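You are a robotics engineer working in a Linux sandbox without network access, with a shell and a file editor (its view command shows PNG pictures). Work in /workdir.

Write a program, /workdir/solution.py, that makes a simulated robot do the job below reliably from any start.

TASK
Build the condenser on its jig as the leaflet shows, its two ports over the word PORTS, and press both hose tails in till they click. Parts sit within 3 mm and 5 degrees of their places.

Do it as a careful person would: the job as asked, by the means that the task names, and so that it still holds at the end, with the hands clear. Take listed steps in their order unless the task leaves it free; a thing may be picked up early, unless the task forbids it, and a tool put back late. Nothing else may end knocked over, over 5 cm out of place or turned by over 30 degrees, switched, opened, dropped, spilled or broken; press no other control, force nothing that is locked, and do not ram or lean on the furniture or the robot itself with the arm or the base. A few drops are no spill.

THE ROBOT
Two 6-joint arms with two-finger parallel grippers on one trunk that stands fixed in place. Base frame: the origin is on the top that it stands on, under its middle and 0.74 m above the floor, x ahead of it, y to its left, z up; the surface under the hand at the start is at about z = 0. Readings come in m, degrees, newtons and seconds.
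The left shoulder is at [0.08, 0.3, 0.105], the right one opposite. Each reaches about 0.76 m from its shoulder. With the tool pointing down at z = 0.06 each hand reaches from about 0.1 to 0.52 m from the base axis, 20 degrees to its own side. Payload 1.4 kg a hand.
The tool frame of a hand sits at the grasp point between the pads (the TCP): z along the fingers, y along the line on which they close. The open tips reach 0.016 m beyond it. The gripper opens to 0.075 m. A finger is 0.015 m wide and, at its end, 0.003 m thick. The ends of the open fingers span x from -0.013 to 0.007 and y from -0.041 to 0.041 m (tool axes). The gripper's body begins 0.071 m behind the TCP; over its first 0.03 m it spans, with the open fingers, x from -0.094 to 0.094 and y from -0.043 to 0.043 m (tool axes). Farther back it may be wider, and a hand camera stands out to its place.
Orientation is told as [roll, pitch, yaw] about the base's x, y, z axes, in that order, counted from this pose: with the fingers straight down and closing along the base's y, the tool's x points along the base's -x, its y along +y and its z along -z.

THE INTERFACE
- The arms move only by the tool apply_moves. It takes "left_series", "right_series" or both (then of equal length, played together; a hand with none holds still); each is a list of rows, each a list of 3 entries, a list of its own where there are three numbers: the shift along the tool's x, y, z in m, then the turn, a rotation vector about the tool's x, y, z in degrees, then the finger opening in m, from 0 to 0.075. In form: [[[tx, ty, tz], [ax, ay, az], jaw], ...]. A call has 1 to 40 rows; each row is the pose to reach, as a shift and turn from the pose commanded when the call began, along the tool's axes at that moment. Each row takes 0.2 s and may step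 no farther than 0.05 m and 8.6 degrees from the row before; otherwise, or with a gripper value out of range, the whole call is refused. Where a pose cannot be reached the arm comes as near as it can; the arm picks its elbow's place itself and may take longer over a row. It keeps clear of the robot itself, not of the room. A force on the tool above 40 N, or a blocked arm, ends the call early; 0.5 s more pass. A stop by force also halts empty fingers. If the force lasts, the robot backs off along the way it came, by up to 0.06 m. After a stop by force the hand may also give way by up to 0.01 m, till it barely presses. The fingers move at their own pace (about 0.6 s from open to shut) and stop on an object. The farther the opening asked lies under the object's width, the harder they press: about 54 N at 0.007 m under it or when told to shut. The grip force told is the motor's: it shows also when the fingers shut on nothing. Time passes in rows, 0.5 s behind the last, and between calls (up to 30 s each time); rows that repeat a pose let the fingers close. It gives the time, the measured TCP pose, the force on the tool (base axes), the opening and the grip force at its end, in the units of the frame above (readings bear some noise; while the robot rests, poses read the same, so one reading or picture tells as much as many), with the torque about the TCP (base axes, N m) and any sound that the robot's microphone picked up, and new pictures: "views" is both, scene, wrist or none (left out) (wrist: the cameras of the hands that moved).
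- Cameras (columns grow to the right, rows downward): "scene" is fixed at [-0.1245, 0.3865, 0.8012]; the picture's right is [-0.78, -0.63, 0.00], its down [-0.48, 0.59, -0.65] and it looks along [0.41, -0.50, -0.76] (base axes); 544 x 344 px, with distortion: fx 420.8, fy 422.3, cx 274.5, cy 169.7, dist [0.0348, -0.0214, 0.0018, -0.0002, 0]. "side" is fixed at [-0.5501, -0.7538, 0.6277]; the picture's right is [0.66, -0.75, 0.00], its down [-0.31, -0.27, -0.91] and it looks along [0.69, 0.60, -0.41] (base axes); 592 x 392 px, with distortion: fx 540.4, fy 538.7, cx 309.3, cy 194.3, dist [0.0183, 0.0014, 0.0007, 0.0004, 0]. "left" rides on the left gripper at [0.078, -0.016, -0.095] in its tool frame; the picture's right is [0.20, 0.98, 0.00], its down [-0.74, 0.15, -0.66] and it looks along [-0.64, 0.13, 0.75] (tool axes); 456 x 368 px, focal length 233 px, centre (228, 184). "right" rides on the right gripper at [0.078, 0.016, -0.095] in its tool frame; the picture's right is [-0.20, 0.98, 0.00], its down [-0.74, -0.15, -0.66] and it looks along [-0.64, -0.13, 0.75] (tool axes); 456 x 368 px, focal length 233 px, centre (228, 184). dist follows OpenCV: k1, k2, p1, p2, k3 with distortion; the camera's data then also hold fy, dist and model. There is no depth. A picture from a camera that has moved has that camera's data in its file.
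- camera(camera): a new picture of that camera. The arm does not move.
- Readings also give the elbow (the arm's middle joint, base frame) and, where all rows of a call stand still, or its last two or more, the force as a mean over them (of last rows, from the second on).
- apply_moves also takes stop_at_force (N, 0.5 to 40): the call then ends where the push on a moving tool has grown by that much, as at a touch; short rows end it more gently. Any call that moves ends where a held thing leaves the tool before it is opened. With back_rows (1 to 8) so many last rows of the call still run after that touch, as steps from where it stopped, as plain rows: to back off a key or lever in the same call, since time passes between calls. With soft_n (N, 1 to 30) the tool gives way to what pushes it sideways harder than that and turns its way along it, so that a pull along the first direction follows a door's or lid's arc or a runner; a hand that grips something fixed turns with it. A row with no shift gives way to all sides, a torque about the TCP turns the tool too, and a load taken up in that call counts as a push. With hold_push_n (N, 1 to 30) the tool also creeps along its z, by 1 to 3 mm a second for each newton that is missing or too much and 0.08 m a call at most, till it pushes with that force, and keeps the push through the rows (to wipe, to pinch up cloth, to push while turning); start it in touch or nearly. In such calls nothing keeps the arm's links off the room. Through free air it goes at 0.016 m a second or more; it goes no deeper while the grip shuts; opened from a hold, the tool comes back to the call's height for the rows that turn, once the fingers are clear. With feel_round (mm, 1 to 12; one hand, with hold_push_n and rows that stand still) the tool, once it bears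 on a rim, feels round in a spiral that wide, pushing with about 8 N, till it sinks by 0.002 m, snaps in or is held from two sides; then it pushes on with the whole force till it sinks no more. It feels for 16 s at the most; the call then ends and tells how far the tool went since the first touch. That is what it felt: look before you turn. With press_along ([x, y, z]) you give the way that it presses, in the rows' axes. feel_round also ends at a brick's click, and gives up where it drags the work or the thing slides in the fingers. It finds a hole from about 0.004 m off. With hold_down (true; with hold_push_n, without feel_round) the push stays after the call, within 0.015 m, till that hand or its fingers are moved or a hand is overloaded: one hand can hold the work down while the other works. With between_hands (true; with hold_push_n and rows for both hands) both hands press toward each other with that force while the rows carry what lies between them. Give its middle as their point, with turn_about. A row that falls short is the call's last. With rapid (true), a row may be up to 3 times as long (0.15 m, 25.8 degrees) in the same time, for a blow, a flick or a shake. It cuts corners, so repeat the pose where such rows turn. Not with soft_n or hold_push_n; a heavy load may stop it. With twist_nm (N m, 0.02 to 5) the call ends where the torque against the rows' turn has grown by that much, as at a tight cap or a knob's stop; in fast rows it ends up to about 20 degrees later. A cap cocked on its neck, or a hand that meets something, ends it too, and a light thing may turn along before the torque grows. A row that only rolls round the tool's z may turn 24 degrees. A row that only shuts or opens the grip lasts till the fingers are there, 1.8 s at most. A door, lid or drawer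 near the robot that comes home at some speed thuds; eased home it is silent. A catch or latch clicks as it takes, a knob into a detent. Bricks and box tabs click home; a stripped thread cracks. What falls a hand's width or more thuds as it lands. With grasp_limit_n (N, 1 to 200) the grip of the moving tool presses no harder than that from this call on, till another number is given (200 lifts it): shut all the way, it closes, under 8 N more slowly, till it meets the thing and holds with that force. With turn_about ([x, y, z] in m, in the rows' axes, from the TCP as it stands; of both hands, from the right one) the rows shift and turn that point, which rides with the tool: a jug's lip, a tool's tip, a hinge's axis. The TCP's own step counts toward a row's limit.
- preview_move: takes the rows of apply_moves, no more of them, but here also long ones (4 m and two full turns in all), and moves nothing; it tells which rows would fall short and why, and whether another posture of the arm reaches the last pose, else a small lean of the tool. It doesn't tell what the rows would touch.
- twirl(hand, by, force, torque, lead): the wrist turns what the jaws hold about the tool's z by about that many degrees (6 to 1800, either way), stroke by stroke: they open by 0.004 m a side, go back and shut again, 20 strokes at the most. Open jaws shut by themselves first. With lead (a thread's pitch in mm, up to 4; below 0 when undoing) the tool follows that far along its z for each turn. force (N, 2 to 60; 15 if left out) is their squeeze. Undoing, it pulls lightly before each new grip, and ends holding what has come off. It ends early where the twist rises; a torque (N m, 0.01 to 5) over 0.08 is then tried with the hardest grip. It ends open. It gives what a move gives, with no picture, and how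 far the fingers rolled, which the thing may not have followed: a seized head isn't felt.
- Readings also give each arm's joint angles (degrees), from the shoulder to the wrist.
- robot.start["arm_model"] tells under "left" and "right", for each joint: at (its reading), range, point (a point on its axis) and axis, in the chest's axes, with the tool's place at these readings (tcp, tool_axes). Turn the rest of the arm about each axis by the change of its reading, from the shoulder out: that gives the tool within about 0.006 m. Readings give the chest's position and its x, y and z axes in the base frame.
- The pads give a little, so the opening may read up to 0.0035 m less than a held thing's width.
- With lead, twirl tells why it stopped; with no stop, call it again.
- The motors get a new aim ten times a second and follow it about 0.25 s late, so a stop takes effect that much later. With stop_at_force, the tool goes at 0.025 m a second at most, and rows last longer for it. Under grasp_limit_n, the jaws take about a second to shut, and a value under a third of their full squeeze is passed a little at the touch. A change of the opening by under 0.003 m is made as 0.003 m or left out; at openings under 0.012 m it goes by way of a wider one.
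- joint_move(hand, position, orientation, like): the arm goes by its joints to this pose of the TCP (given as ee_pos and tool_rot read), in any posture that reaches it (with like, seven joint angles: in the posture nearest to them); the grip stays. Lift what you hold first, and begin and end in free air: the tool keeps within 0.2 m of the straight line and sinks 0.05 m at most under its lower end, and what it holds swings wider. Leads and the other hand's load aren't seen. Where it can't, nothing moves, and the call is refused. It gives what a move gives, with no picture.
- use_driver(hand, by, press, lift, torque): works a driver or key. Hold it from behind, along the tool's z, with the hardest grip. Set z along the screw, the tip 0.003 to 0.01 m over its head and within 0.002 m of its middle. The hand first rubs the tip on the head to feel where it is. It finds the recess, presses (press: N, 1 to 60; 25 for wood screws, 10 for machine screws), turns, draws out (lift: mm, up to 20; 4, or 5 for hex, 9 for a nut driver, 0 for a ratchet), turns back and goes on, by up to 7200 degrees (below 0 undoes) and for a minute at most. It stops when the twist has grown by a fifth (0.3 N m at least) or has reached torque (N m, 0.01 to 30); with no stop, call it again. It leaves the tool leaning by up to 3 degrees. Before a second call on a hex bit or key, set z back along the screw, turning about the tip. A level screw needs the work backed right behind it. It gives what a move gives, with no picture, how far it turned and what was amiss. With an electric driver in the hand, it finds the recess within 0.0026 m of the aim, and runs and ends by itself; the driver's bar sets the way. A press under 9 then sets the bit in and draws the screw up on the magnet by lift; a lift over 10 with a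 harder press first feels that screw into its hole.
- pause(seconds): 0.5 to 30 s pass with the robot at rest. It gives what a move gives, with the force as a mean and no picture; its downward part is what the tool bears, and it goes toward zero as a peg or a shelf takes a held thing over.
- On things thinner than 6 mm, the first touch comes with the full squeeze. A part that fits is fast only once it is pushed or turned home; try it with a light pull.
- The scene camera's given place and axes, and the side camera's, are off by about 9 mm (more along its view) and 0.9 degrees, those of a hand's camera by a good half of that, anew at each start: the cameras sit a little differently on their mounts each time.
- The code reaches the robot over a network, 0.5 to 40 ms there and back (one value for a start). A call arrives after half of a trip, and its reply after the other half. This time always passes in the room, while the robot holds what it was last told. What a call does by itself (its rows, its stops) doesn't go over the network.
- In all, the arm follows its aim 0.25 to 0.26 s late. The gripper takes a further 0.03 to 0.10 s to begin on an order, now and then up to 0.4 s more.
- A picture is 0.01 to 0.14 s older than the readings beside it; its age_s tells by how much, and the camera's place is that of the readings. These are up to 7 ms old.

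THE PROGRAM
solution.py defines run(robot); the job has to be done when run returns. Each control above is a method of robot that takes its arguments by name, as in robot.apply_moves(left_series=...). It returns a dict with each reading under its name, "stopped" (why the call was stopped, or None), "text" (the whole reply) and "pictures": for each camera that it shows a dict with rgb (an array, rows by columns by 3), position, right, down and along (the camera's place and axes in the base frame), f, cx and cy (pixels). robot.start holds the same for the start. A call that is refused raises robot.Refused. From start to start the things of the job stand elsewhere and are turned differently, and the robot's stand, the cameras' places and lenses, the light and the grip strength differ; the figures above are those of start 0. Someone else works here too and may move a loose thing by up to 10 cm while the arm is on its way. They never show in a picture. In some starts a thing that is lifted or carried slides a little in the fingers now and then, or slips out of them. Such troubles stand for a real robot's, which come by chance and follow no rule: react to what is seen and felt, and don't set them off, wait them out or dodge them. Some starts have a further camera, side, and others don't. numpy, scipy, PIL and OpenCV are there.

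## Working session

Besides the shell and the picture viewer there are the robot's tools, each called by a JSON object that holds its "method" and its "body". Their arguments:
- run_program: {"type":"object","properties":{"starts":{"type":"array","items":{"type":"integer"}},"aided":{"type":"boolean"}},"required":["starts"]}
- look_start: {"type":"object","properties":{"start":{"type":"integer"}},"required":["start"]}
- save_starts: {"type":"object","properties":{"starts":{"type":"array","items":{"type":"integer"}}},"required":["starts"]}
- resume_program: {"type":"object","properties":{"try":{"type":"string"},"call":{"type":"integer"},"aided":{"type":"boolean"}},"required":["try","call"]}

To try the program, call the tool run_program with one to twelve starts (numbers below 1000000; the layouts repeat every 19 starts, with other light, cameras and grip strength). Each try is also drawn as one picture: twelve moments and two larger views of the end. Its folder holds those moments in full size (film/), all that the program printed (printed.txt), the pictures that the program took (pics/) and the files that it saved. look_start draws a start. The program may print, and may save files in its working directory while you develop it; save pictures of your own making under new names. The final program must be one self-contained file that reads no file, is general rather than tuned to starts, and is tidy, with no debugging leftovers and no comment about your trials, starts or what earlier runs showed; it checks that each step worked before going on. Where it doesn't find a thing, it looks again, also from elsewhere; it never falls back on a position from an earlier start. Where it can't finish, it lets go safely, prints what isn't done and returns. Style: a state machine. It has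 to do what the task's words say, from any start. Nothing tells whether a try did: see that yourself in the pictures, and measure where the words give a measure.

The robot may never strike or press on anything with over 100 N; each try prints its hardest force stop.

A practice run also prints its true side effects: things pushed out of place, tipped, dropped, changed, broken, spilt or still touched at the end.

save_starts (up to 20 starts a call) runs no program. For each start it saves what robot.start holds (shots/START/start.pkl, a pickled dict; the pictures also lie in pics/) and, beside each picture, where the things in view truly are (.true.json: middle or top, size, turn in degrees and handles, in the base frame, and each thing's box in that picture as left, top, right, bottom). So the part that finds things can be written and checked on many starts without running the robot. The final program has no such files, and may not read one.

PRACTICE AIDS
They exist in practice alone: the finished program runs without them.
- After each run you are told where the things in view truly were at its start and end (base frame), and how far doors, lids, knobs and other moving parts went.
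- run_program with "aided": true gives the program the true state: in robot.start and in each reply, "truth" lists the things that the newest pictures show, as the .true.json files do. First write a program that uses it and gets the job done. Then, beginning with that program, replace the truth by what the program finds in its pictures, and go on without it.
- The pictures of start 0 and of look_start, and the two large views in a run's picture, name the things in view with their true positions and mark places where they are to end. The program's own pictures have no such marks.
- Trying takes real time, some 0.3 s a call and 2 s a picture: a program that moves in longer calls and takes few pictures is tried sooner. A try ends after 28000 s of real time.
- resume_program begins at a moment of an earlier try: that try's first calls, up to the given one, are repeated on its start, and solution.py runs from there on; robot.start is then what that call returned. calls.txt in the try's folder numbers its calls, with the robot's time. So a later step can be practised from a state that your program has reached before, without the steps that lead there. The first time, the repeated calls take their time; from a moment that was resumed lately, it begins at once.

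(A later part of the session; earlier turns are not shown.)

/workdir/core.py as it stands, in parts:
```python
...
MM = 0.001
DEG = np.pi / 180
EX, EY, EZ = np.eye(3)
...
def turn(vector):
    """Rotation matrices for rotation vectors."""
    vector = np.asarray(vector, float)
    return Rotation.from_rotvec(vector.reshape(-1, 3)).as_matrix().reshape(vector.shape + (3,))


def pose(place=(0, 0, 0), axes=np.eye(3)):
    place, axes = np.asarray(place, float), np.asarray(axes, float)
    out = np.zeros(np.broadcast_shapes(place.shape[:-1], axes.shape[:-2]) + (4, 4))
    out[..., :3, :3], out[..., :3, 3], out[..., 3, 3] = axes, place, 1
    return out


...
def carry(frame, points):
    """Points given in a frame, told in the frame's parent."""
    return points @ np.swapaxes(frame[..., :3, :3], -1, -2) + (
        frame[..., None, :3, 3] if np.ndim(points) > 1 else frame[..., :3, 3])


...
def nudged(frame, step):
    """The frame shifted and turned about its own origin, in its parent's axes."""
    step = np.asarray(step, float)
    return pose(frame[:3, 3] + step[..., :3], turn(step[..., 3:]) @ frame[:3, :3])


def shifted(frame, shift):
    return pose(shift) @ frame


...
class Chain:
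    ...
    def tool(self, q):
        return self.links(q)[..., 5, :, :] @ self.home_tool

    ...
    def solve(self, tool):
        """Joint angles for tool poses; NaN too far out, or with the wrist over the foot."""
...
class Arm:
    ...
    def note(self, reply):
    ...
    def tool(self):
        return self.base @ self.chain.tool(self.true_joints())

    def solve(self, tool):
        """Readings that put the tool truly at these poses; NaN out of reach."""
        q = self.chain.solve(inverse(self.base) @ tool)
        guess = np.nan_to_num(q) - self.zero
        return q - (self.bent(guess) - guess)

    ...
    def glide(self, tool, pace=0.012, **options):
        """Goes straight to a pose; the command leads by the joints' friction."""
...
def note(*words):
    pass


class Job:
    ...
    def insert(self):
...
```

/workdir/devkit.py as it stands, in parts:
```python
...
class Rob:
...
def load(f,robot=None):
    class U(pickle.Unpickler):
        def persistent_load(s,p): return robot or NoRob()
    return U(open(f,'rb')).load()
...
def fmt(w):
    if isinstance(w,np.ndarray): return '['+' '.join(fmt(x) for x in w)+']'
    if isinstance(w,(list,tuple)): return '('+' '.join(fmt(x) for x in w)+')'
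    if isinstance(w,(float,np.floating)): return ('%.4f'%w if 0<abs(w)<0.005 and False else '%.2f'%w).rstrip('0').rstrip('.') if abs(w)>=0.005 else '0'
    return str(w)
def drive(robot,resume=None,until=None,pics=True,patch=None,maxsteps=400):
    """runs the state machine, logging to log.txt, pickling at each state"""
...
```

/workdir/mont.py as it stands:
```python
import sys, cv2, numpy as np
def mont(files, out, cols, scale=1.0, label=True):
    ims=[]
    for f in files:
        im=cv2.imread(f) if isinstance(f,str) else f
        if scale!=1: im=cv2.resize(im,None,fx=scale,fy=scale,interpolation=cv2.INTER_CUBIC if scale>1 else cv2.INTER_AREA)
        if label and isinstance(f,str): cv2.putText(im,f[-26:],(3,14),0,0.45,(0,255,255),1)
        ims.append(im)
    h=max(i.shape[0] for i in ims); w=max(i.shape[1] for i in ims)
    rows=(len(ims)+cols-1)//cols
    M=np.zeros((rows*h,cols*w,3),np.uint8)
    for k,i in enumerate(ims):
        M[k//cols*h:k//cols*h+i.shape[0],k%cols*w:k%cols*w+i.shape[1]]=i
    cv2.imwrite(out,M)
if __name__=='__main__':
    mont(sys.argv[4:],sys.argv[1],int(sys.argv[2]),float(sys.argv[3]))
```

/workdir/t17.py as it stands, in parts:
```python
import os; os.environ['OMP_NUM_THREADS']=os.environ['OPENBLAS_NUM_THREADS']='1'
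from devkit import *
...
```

```bash
cd /workdir && cat > t18.py <<'E'
from devkit import *
def series(run,side):
    log=pickle.load(open(f'runs/{run}/calls.pkl','rb')); f=sorted(glob.glob(f'runs/{run}/st/*.pkl'))[0]
    job,_,n0=load(f); a=[x for x in job.arms if x.side==side][0]; T=a.chain.tool(a.command); out=[]
    for n,(name,kw,o) in enumerate(log):
        a.note(o); rows=kw.get(side+'_series')
        if rows: T=T@pose(rows[-1][0],turn(np.array(rows[-1][1])*DEG))
        out.append((n0+n+1,len(rows or []),a.chain.solve(T),a.q.copy(),a.force,o['time_s']))
    return a,out
if __name__=='__main__':
    a,S=series(sys.argv[1],sys.argv[2]); p=None
    for n,r,c,q,f,t in S:
        if int(sys.argv[3])<=n<=int(sys.argv[4]) and r: print(n,r,'dc',fmt(np.degrees(c-p[0])).ljust(42),'dq',fmt(np.degrees(q-p[1])).ljust(42),'lead',fmt(np.degrees(c-q)))
        p=c,q
E
python3 t18.py 011_start0 left 88 140
```

```text
88 1 dc [0 0 0 0 0 0]                              dq [0 0.01 -0.04 0.03 0 0]                    lead [0.29 0.2 -0.04 -0.13 0.43 0.08]
90 2 dc [0.5 -2 2 -2 0.98 0.32]                    dq [0.25 -0.7 1.13 -1.37 0.79 0.02]           lead [0.53 -1.12 0.87 -0.77 0.62 0.37]
91 2 dc [0.29 -1.88 2 -2 0.35 0.06]                dq [0.37 -2.04 2.13 -2.07 0.38 0]             lead [0.45 -0.96 0.74 -0.7 0.58 0.43]
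92 2 dc [-0.01 -2 2 -2 0.04 0.06]                  dq [0.14 -1.85 1.84 -1.69 0.13 0.17]          lead [0.3 -1.12 0.9 -1.02 0.48 0.32]
93 2 dc [-0.6 -0.87 2 -1.98 -0.76 -0.64]           dq [-0.16 -1.34 2.41 -2.17 -0.05 0.09]        lead [-0.15 -0.64 0.49 -0.83 -0.23 -0.4]
94 2 dc [-0.25 1.06 2 -1.99 -0.03 -0.15]           dq [-0.15 0.16 1.82 -2.18 0 -0.05]            lead [-0.25 0.26 0.67 -0.64 -0.26 -0.5]
95 2 dc [-0.15 0.21 1.46 -0.24 -0.03 -0.11]        dq [-0.16 0.06 1.75 -0.23 -0.22 -0.36]        lead [-0.24 0.4 0.38 -0.65 -0.07 -0.25]
96 1 dc [0 0 0 0 0 0]                              dq [-0.01 0 0.02 -0.02 -0.01 -0.01]           lead [-0.22 0.4 0.36 -0.62 -0.07 -0.23]
98 2 dc [0.48 -1.73 3.75 -2.69 0.1 0.02]           dq [0.17 -0.29 3.28 -2.39 0 -0.1]             lead [0.09 -1.04 0.83 -0.92 0.03 -0.12]
99 2 dc [0.01 -0.5 0.15 -0.3 -0.01 0.02]           dq [0.02 -0.11 -0.08 -0.02 -0.04 0.1]         lead [0.08 -1.44 1.05 -1.2 0.06 -0.21]
100 2 dc [0.01 -0.41 0.21 -0.29 0.02 -0.21]         dq [-0.05 -1.06 0.48 -0.64 -0.07 -0.18]       lead [0.14 -0.79 0.78 -0.86 0.15 -0.23]
101 2 dc [0.01 1.4 -1.32 1.35 0.26 0.57]            dq [0.05 0.16 -0.15 0.72 0.21 0.16]           lead [0.1 0.45 -0.39 -0.22 0.2 0.17]
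102 2 dc [0.01 0.31 -0.06 -0.61 -0.56 -0.05]        dq [0.01 0.24 -0.08 -0.18 -0.19 0.01]         lead [0.09 0.52 -0.37 -0.65 -0.16 0.1]
103 2 dc [0.01 0.11 0.01 -0.21 0.5 -0.45]           dq [0 0.4 -0.18 -0.42 0.03 -0.19]             lead [0.11 0.23 -0.19 -0.44 0.3 -0.15]
104 2 dc [0.01 -0.73 0.82 0.92 0.04 0.52]           dq [-0.04 -0.07 0.14 0.23 -0.04 -0.03]        lead [0.16 -0.42 0.49 0.25 0.38 0.39]
105 1 dc [0 0 0 0 0 0]                              dq [0 0.11 -0.16 0.15 -0.01 0]                lead [0.16 -0.53 0.65 0.1 0.39 0.39]
107 2 dc [0 -0.18 0.06 -0.64 0.03 -0.01]            dq [0.07 -0.08 0.1 -0.11 0.12 0.25]           lead [0.09 -0.61 0.58 -0.42 0.31 0.13]
108 2 dc [0 -0.1 -0.04 -0.03 -0.06 -0.62]           dq [-0.08 0.07 -0.11 0.13 -0.06 -0.34]        lead [0.17 -0.78 0.65 -0.58 0.31 -0.14]
109 2 dc [0 -0.15 0.04 -0.13 -0.01 0.48]            dq [0.05 -0.26 0.24 -0.18 0.03 0.04]          lead [0.13 -0.67 0.45 -0.53 0.26 0.3]
110 2 dc [0 0.06 -1.03 0.01 -0.04 0.04]             dq [-0.14 -0.02 -0.21 0.03 -0.06 0.04]        lead [0.27 -0.59 -0.37 -0.55 0.28 0.3]
111 2 dc [0 0.88 0.02 -0.01 0.01 0]                 dq [0.25 0.06 0.04 -0.3 0.03 0.04]            lead [0.03 0.23 -0.4 -0.26 0.26 0.26]
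112 2 dc [-0.01 0.03 -0.02 0.88 -0.02 -0.03]        dq [-0.12 0.07 -0.28 0.81 0.05 0]             lead [0.14 0.19 -0.13 -0.19 0.19 0.23]
113 1 dc [0 0 0 0 0 0]                              dq [-0.04 0.01 -0.03 0.02 -0.01 -0.03]        lead [0.17 0.18 -0.1 -0.21 0.21 0.26]
115 2 dc [0.03 -0.77 1.11 -0.92 0.01 0.02]          dq [0.11 0.04 -0.08 -0.15 0.16 0.09]          lead [0.13 -0.52 0.92 -0.82 0.17 0.24]
116 2 dc [0.03 -0.23 0.44 -0.4 -0.03 -0.02]         dq [0.02 -0.06 0.45 -0.3 -0.04 -0.07]         lead [0.13 -0.69 0.91 -0.93 0.17 0.28]
117 2 dc [0.03 -0.19 0.08 -0.16 0 0.04]             dq [0.06 -0.18 0.59 -0.4 0.02 0.05]           lead [0.1 -0.69 0.4 -0.69 0.15 0.27]
118 2 dc [0.03 -0.04 -1.23 1.15 -0.02 -0.01]        dq [-0.07 0.01 -0.29 0.58 -0.05 -0.06]        lead [0.2 -0.74 -0.54 -0.12 0.18 0.32]
119 2 dc [0.03 -0.05 -0.25 -0.65 0.02 0.04]         dq [-0.03 0.07 -0.65 0.08 -0.14 0.05]         lead [0.25 -0.85 -0.13 -0.85 0.34 0.31]
120 2 dc [0.03 -0.1 0.99 -0.37 0.16 0]              dq [0.09 -0.44 0.53 -0.79 0.15 -0.03]         lead [0.19 -0.52 0.33 -0.42 0.35 0.35]
121 1 dc [0 0 0 0 0 0]                              dq [0 0 0 0 0 0]                              lead [0.19 -0.52 0.33 -0.42 0.35 0.35]
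123 2 dc [-0.02 0.06 0.49 0.85 -0.06 0.01]          dq [-0.05 -0.01 0.46 0.35 0.02 -0.02]         lead [0.22 -0.44 0.35 0.07 0.27 0.38]
124 2 dc [-0.02 0.76 -0.94 -0.71 -0.6 0.03]         dq [0.09 0.04 -0.14 0 -0.06 0.08]             lead [0.12 0.28 -0.45 -0.64 -0.27 0.34]
125 2 dc [-0.03 0.04 -0.03 -0.21 -0.03 -0.03]       dq [-0.02 -0.06 0.05 -0.4 -0.08 -0.04]        lead [0.12 0.38 -0.52 -0.46 -0.22 0.34]
126 2 dc [-0.03 0.12 -0.06 0.91 0.03 0]             dq [-0.01 0.14 -0.13 0.59 -0.05 0.01]         lead [0.1 0.36 -0.45 -0.13 -0.14 0.33]
127 2 dc [-0.03 -0.03 0.04 -0.7 0.49 -0.01]         dq [0.06 0.05 -0.07 -0.27 0.09 0.14]          lead [0.01 0.28 -0.34 -0.56 0.26 0.18]
128 2 dc [-0.05 -0.63 0.89 -0.15 0 -0.57]           dq [-0.07 -0.03 0.44 -0.31 -0.03 -0.06]       lead [0.03 -0.31 0.11 -0.39 0.3 -0.33]
129 1 dc [0 0 0 0 0 0]                              dq [-0.05 0.02 -0.04 0.02 -0.02 -0.05]        lead [0.08 -0.33 0.15 -0.42 0.32 -0.29]
131 2 dc [-0.38 -0.18 -0.77 -0.18 -0.04 -0.14]      dq [-0.15 -0.05 -0.47 0.03 0.06 0.03]         lead [-0.15 -0.43 -0.18 -0.62 0.22 -0.45]
132 2 dc [-0.2 -0.04 0.89 -0.09 -0.57 -0.09]        dq [-0.03 0.08 -0.05 0.07 -0.02 -0.02]        lead [-0.33 -0.55 0.76 -0.78 -0.33 -0.52]
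133 2 dc [-0.07 -0.11 0.26 -0.15 -0.11 -0.07]       dq [-0.27 0.04 0.42 -0.2 -0.51 -0.42]         lead [-0.12 -0.7 0.6 -0.72 0.07 -0.17]
134 2 dc [0.49 -0.14 -1.07 0.02 0.59 0.7]           dq [0.33 -0.2 0.07 -0.13 0.45 0.3]            lead [0.03 -0.63 -0.55 -0.58 0.2 0.24]
135 2 dc [0.32 0.03 -0.21 1.02 -0.03 0.03]          dq [-0.06 0.02 -0.42 0.59 -0.18 -0.14]        lead [0.42 -0.62 -0.34 -0.14 0.35 0.41]
136 2 dc [0.11 0.01 1 -0.68 0.14 0.14]              dq [0.12 -0.22 0.46 -0.54 0.07 0.1]           lead [0.4 -0.4 0.2 -0.28 0.42 0.45]
137 1 dc [0 0 0 0 0 0]                              dq [-0.01 -0.02 0.07 -0.06 -0.04 -0.1]        lead [0.41 -0.38 0.13 -0.22 0.46 0.55]
139 4 dc [-0.37 -1.36 5.7 -4.52 0.06 0.01]          dq [-0.15 -1.02 4.92 -3.9 0.06 0.14]          lead [0.17 -0.71 0.89 -0.84 0.46 0.4]
140 12 dc [0.13 -0.87 12.04 -11.16 0.09 0.04]        dq [0.16 -1.93 11.5 -11.86 0.23 0.25]         lead [0.14 0.35 1.43 -0.14 0.31 0.2]
```

```bash
cd /workdir
cat > solution.py <<'E'
import os; os.environ['OMP_NUM_THREADS']=os.environ['OPENBLAS_NUM_THREADS']='1'
import sys; sys.path.insert(0,'/workdir')
from devkit import *
def run(robot):
    robot=Rob(robot); job,_,_=load('/workdir/runs/011_start0/st/0087_insert.pkl',robot)
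    for a in job.arms: a.note(robot.start)
    a=job.way.arm; T=shifted(a.tool,0.025*EZ); a.glide(T); rng=np.random.default_rng(0)
    B=np.array([0.45,0.9,0.9,0.8,0.5,0.5])*DEG; out={}
    V=[(2,0,0,1),(10,1.5,0.3,1),(10,2.5,0.8,1),(20,2.5,0.5,1),(20,4,0.8,1),(20,1.6,0.4,2),(38,1.5,0.3,2),(38,3,0.5,1)]
    for v in V:
        n,a0,a1,per=v; E=[]; P=[]
        for k in range(12):
            goal=a.solve(nudged(T,rng.normal(size=6)*np.repeat([1.5*MM,0.4*DEG],3)))
            s=(-1.0)**(np.arange(n)//per+k)*np.linspace(a0,a1,n)
            a.drive(np.r_[goal+s[:,None]*B*[1,1,-1,1,1,1],[goal]]); E.append(a.q-goal)
            P.append(carry(a.chain.tool(a.q),0.03*EZ)-carry(a.chain.tool(goal),0.03*EZ))
        E=np.degrees(E); P=np.array(P)*1000; alt=(-1.0)**np.arange(12)
        print(v,'mean',fmt(E.mean(0)),'std',fmt(E.std(0)),'alt',fmt(alt@E/12),'mm',fmt(P.std(0)))
E
```

```text
(no output)
```

{"method": "resume_program", "body": {"try": "011_start0", "call": 87}}

```text
start 0: the program ran to its end; ended at 578 s after 97 calls; force stops 0; side effects: condenser tube3 is still touched; picture: runs/012_start0/film.png
truly, at the start (base frame, m): vapour tube middle [0.326, 0.166, 0.076], turned -77.0 degrees; vapour tube middle [0.337, 0.119, 0.076], turned -77.0 degrees; vapour tube middle [0.348, 0.072, 0.076], turned -77.0 degrees; vapour tube middle [0.359, 0.026, 0.076], turned -77.0 degrees; drilled collar middle [0.373, -0.068, 0.016], turned 119.0 degrees; drilled collar middle [0.098, 0.101, 0.016], turned -172.0 degrees; water jacket middle [0.286, -0.241, 0.053], turned -86.0 degrees; copper cone middle [0.106, -0.096, 0.033], turned 105.0 degrees; brass hose tail middle [0.154, -0.169, 0.01], turned 27.0 degrees; brass hose tail middle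 [0.165, -0.301, 0.01], turned -33.0 degrees; peg board middle [0.342, 0.096, 0.021], turned -77.0 degrees; leaflet middle [0.551, -0.027, 0.133], turned -90.0 degrees
truly, at the end (base frame, m): vapour tube middle [0.325, 0.166, 0.076], turned -77.0 degrees; vapour tube middle [0.337, 0.119, 0.076], turned -77.0 degrees; vapour tube middle [0.348, 0.072, 0.076], turned -77.0 degrees; vapour tube middle [0.227, -0.055, 0.188], turned -80.0 degrees; drilled collar middle [0.373, -0.068, 0.016], turned 119.0 degrees; drilled collar middle [0.098, 0.101, 0.016], turned -172.0 degrees; water jacket middle [0.286, -0.241, 0.053], turned -86.0 degrees; copper cone middle [0.106, -0.096, 0.033], turned 105.0 degrees; brass hose tail middle [0.154, -0.169, 0.01], turned 27.0 degrees; brass hose tail middle [0.165, -0.301, 0.01], turned -33.0 degrees; peg board middle [0.342, 0.096, 0.021], turned -77.0 degrees; leaflet middle [0.551, -0.027, 0.133], turned -90.0 degrees
(2, 0, 0, 1) mean [-0.06 0.02 0.26 0 -0.08 -0.06] std [0.26 0.61 0.81 0.56 0.24 0.29] alt [-0.04 -0.09 0.1 -0.06 -0.01 -0.05] mm [1.25 0.75 1.48]
(10, 1.5, 0.3, 1) mean [-0.15 -0.14 0.29 -0.01 -0.11 -0.2] std [0.11 0.73 1.07 0.71 0.14 0.12] alt [0.02 0.02 -0.2 0.08 0.06 0] mm [1.02 0.85 1.37]
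(10, 2.5, 0.8, 1) mean [0.24 0.08 0.62 -0.17 0.2 0.23] std [0.31 0.34 0.63 0.43 0.22 0.32] alt [0 -0.09 0.22 -0.11 -0.05 -0.04] mm [1.45 1.07 0.89]
(20, 2.5, 0.5, 1) mean [0.28 -0.1 0.74 -0.32 0.27 0.33] std [0.13 0.94 1.57 0.85 0.14 0.35] alt [0.02 -0.54 0.88 -0.51 0.05 0.09] mm [1.59 1.4 2.93]
(20, 4, 0.8, 1) mean [0.61 0.3 0.61 -0.12 0.68 0.64] std [0.36 0.61 1.06 0.68 0.48 0.47] alt [0.22 0.31 -0.16 0.22 0.2 0.26] mm [1.69 0.98 2.01]
(20, 1.6, 0.4, 2) mean [0.2 0.44 -0.22 0.02 0.28 0.34] std [0.14 0.43 0.57 0.42 0.19 0.22] alt [0.03 0.02 0.11 -0.04 0.01 0.03] mm [0.63 0.78 1.38]
(38, 1.5, 0.3, 2) mean [-0.01 0.08 0.46 -0.49 0.03 0.11] std [0.05 0.26 0.35 0.23 0.06 0.09] alt [-0.02 0.14 -0.1 0.06 -0.02 -0.02] mm [0.31 0.53 0.95]
(38, 3, 0.5, 1) mean [0.37 -0.01 0.6 -0.33 0.37 0.41] std [0.26 0.3 0.92 0.54 0.31 0.27] alt [0.01 -0.07 0.28 -0.2 0.13 0.13] mm [1.38 0.53 1.97]
```

```bash
cd /workdir; ls; wc -l src/*.py; cat build.py; cat src/p0*.py src/p1*.py
```

```text
__pycache__
ba.py
build.py
chk.py
core.py
dev.py
devkit.py
dims.py
fitm.py
kin.py
lay.py
mont.py
opt_survey.py
pics
runs
sfm.py
shots
solution.py
src
start0
t1.py
t10.py
t11.py
t12.py
t13.py
t14.py
t15.py
t16.py
t17.py
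t18.py
t2.py
t3.py
t4.py
t5.py
t6.py
t7.py
t8.py
t9.py
v
  114 src/p0_head.py
  176 src/p1_solids.py
   41 src/p2_parts.py
  268 src/p3_arm.py
  130 src/p4_room.py
  268 src/p5_view.py
  146 src/p6_fit.py
  104 src/p7_find.py
  174 src/p8_plan.py
  258 src/p9_job.py
 1679 total
import glob,sys
src=''.join(open(f).read() for f in sorted(glob.glob('/workdir/src/p*.py')))
open('/workdir/core.py','w').write(src.rstrip()+'\n')
"""Builds the tube condenser on its jig with two arms and their hand cameras.

The readings of the arms are off by degrees, so the program first calibrates
both arms against the room with their own cameras.  Every part is then found by
its colour, measured by fitting its outline, gripped, and aligned with its seat
while both hand cameras watch.  A state machine runs the steps of the leaflet,
checks each one and goes back where one fails.
"""
import itertools
from functools import cached_property

import cv2
import numpy as np
from scipy import ndimage, sparse
from scipy.linalg import block_diag
from scipy.sparse.csgraph import connected_components, dijkstra
from scipy.spatial import ConvexHull, cKDTree
from scipy.spatial.transform import Rotation

MM = 0.001
DEG = np.pi / 180
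EX, EY, EZ = np.eye(3)


class Trouble(Exception):
    """A step did not work; the state machine decides how to go on."""


# ---------------------------------------------------------------- geometry

def unit(v):
    return v / np.maximum(np.linalg.norm(v, axis=-1, keepdims=True), 1e-12)


def wrap(angle, period=2 * np.pi):
    return (angle + period / 2) % period - period / 2


def turn(vector):
    """Rotation matrices for rotation vectors."""
    vector = np.asarray(vector, float)
    return Rotation.from_rotvec(vector.reshape(-1, 3)).as_matrix().reshape(vector.shape + (3,))


def pose(place=(0, 0, 0), axes=np.eye(3)):
    place, axes = np.asarray(place, float), np.asarray(axes, float)
    out = np.zeros(np.broadcast_shapes(place.shape[:-1], axes.shape[:-2]) + (4, 4))
    out[..., :3, :3], out[..., :3, 3], out[..., 3, 3] = axes, place, 1
    return out


def spin(angle, axis=EZ):
    return pose(axes=turn(np.multiply.outer(angle, axis)))


def inverse(frame):
    axes = np.swapaxes(frame[..., :3, :3], -1, -2)
    return pose(-(axes @ frame[..., :3, 3:])[..., 0], axes)


def carry(frame, points):
    """Points given in a frame, told in the frame's parent."""
    return points @ np.swapaxes(frame[..., :3, :3], -1, -2) + (
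        frame[..., None, :3, 3] if np.ndim(points) > 1 else frame[..., :3, 3])


def offset(frame, origin):
    """Shift and rotation vector (parent's axes) that take origin to frame."""
    return np.r_[frame[:3, 3] - origin[:3, 3],
                 Rotation.from_matrix(frame[:3, :3] @ origin[:3, :3].T).as_rotvec()]


def nudged(frame, step):
    """The frame shifted and turned about its own origin, in its parent's axes."""
    step = np.asarray(step, float)
    return pose(frame[:3, 3] + step[..., :3], turn(step[..., 3:]) @ frame[:3, :3])


def shifted(frame, shift):
    return pose(shift) @ frame


def squared(axes):
    left, _, right = np.linalg.svd(axes)
    return left @ right


def heading(vector):
    return np.arctan2(vector[1], vector[0])


def angle_about(axis, start, end):
    return np.arctan2(np.cross(start, end) @ axis,
                      np.sum(start * end, -1) - (start @ axis) * (end @ axis))


def freedom(shift, tilt, axes=np.eye(3)):
    """Columns that span how far a body may be shifted and turned along some axes."""
    return np.kron(np.eye(2), axes) * np.r_[np.broadcast_to(shift, 3), np.broadcast_to(tilt, 3)]


def about(twists, lever):
    """The same twists, told at a point that lies a lever away."""
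    return np.r_[twists[:3] + np.cross(twists[3:].T, lever).T, twists[3:]]


def pointing(azimuth, tilt, roll=0.0):
    """Tool pose that leans from straight down toward an azimuth.

    With a positive tilt the hand's camera is below the fingers, with a negative
    one it is above them and the fingers point the other way."""
    return spin(azimuth) @ spin(np.pi - np.asarray(tilt), EY) @ spin(roll)


# ------------------------------------------------------------------ solids

SPACING = 9 * MM      # of the points that stand for a solid's skin


def ball_round(points):
    centre = (points.min(0) + points.max(0)) / 2
    return centre, np.linalg.norm(points - centre, axis=1).max() + 1 * MM


class Block:
    """A convex solid given by its corners."""

    def __init__(self, corners):
        self.corners = np.asarray(corners, float)
        self.ball = ball_round(self.corners)
        planes = ConvexHull(self.corners).equations
        self.planes = planes[np.unique(planes.round(5) + 0.0, axis=0, return_index=True)[1]]
        on = np.abs(self.corners @ self.planes[:, :3].T + self.planes[:, 3]) < 1e-6
        self.edges = [(a, b, np.flatnonzero(on[a] & on[b]))
                      for a, b in itertools.combinations(range(len(on)), 2)
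                      if (on[a] & on[b]).sum() == 2]

    @classmethod
    def box(cls, xs, ys, zs):
        return cls(list(itertools.product(xs, ys, zs)))

    def gap(self, columns):
        """About how far outside it points lie; they come as columns."""
        return (self.planes[:, :3] @ columns + self.planes[:, 3:]).max(0)

    @cached_property
    def skin(self):
        """Points along the edges."""
        ends = [(self.corners[a], self.corners[b]) for a, b, _ in self.edges]
        return np.concatenate([np.linspace(a, b, int(np.linalg.norm(b - a) / SPACING) + 2)
                               for a, b in ends])

    def filling(self):
        """Points throughout a block whose corners are ordered as those of a box."""
        points = self.corners.reshape(2, 2, 2, 3)
        for _ in range(3):
            count = int(np.linalg.norm(points[1] - points[0], axis=-1).max() / (1.5 * SPACING)) + 2
            points = np.linspace(points[0], points[1], count, axis=2)
        return points.reshape(-1, 3)

    def hit(self, eye, rays):
        """How far along each ray the solid is met."""
        slope = rays @ self.planes[:, :3].T
        reach = -(self.planes[:, :3] @ eye + self.planes[:, 3]) / np.where(slope == 0, 1e-12, slope)
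        enter = np.where(slope < 0, reach, -np.inf).max(1)
        leave = np.where(slope >= 0, reach, np.inf).min(1)
        return np.where((enter <= leave) & (enter > 0), enter, np.inf)

    def outline(self, eye, spacing):
        """Points and tangents of the edges that face the eye."""
        facing = self.planes[:, :3] @ eye + self.planes[:, 3] > 0
        return [stroke(self.corners[a], self.corners[b], spacing)
                for a, b, faces in self.edges if facing[faces].any()]


class Lathe:
    """A turned solid: a profile of (radius, height) pairs round the z of a frame.

    Its visible rims are the profile's points, unless others are named; holes
    are (x, y, radius) of bores through its flat faces."""

    def __init__(self, profile, frame=np.eye(4), rims=None, holes=()):
        self.profile = np.asarray(profile, float)
        self.frame, self.back, self.holes = frame, inverse(frame), holes
        self.rims = [(0, 0, r, z) for r, z in (profile if rims is None else rims) if r > 0]
        self.rims += [(x, y, r, z) for x, y, r in holes for z in np.unique(self.profile[:, 1])]
        hull = ConvexHull(np.r_[self.profile, self.profile * (-1, 1)])
        self.lines = hull.equations[hull.equations[:, 0] > -1e-6]
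        levels, radii = np.array(sorted((z, r) for r, z in hull.points[hull.vertices] if r > 0)).T
        heights = np.linspace(levels[0], levels[-1], int(np.ptp(levels) / SPACING / 2) + 2)
        self.skin = carry(frame, np.concatenate([ring(0, 0, np.interp(z, levels, radii), z, SPACING)[0]
                                                 for z in np.union1d(heights, levels)]))
        self.ball = ball_round(self.skin)

    def gap(self, columns):
        x, y, z = self.back[:3, :3] @ columns + self.back[:3, 3:]
        return (self.lines[:, :2] @ [np.sqrt(x * x + y * y), z] + self.lines[:, 2:]).max(0)

    def hit(self, eye, rays):
        eye, rays = carry(self.back, eye), rays @ self.frame[:3, :3]
        nearest = np.full(len(rays), np.inf)
        for (r0, z0), (r1, z1) in zip(self.profile, self.profile[1:]):
            if z0 == z1:
                reach = (z0 - eye[2]) / np.where(rays[:, 2] == 0, 1e-12, rays[:, 2])
                x, y = (eye[:2] + reach[:, None] * rays[:, :2]).T
                inside = np.abs(np.hypot(x, y) - (r0 + r1) / 2) <= abs(r1 - r0) / 2
                for hx, hy, radius in self.holes:
                    inside &= np.hypot(x - hx, y - hy) > radius
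                found = [(reach, inside)]
            else:
                flare = (r1 - r0) / (z1 - z0)
                at_eye = r0 + flare * (eye[2] - z0)
                a = rays[:, 0] ** 2 + rays[:, 1] ** 2 - (flare * rays[:, 2]) ** 2 + 1e-14
                b = rays[:, :2] @ eye[:2] - at_eye * flare * rays[:, 2]
                square = b * b - a * (eye[:2] @ eye[:2] - at_eye ** 2)
                root = np.sqrt(np.maximum(square, 0))
                found = [(reach, (square > 0) & (np.abs(eye[2] + reach * rays[:, 2] - (z0 + z1) / 2)
                                                 <= abs(z1 - z0) / 2))
                         for reach in ((-b - root) / a, (-b + root) / a)]
            for reach, inside in found:
                nearest = np.where(inside & (reach > 0), np.minimum(reach, nearest), nearest)
        return nearest

    def outline(self, eye, spacing):
        """Points and tangents of the rims and of the flanks' silhouettes."""
        eye = carry(self.back, eye)
        lines = [ring(*rim, spacing) for rim in self.rims]
        for (r0, z0), (r1, z1) in zip(self.profile, self.profile[1:]):
            if z1 > z0:
                cosine = (r0 + (r1 - r0) / (z1 - z0) * (eye[2] - z0)) / max(np.hypot(*eye[:2]), 1e-9)
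                for angle in heading(eye) + np.array([-1, 1]) * np.arccos(cosine) if abs(cosine) < 1 else ():
                    out = np.array([np.cos(angle), np.sin(angle), 0])
                    lines.append(stroke(r0 * out + z0 * EZ, r1 * out + z1 * EZ, spacing))
        return [(carry(self.frame, points), tangents @ self.frame[:3, :3].T) for points, tangents in lines]


def stroke(start, end, spacing):
    count = max(int(np.linalg.norm(end - start) / spacing), 1)
    along = (np.arange(count)[:, None] + 0.5) / count
    return start + along * (end - start), np.tile(unit(end - start), (count, 1))


def ring(x, y, radius, z, spacing):
    angle = np.linspace(0, 2 * np.pi, max(int(2 * np.pi * radius / spacing), 8), endpoint=False)
    cos, sin = np.cos(angle), np.sin(angle)
    return (np.c_[x + radius * cos, y + radius * sin, np.full(len(angle), z)],
            np.c_[-sin, cos, 0 * angle])


def pipe(outer, inner, low, high, frame=np.eye(4)):
    return Lathe([(inner, low), (outer, low), (outer, high), (inner, high), (inner, low)], frame,
                 rims=[(inner, low), (outer, low), (outer, high), (inner, high)])


class Body:
    """Solids that move together, with their pose in the base frame."""

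    def __init__(self, kind, solids, frame=np.eye(4)):
        self.kind, self.solids, self.frame = kind, solids, frame

    def at(self, frame):
        return Body(self.kind, self.solids, frame)

    @property
    def place(self):
        return self.frame[:3, 3]

    def gap(self, points):
        columns = self.frame[:3, :3].T @ (points - self.place).reshape(-1, 3).T
        return np.min([solid.gap(columns) for solid in self.solids], axis=0).reshape(points.shape[:-1])

    def skin(self):
        return carry(self.frame, np.concatenate([solid.skin for solid in self.solids]))

    def hit(self, eye, rays):
        eye, rays = carry(inverse(self.frame), eye), rays @ self.frame[:3, :3]
        nearest = np.full(len(rays), np.inf)
        for solid in self.solids:
            centre, radius = solid.ball
            near = np.flatnonzero((rays @ (centre - eye)) ** 2 > np.sum((centre - eye) ** 2) - radius ** 2)
            if len(near):
                nearest[near] = np.minimum(nearest[near], solid.hit(eye, rays[near]))
        return nearest

    def outline(self, eye, spacing):
        eye = carry(inverse(self.frame), eye)
        lines = [line for solid in self.solids for line in solid.outline(eye, spacing)]
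        points, tangents = map(np.concatenate, zip(*lines))
        return carry(self.frame, points), tangents @ self.frame[:3, :3].T
```

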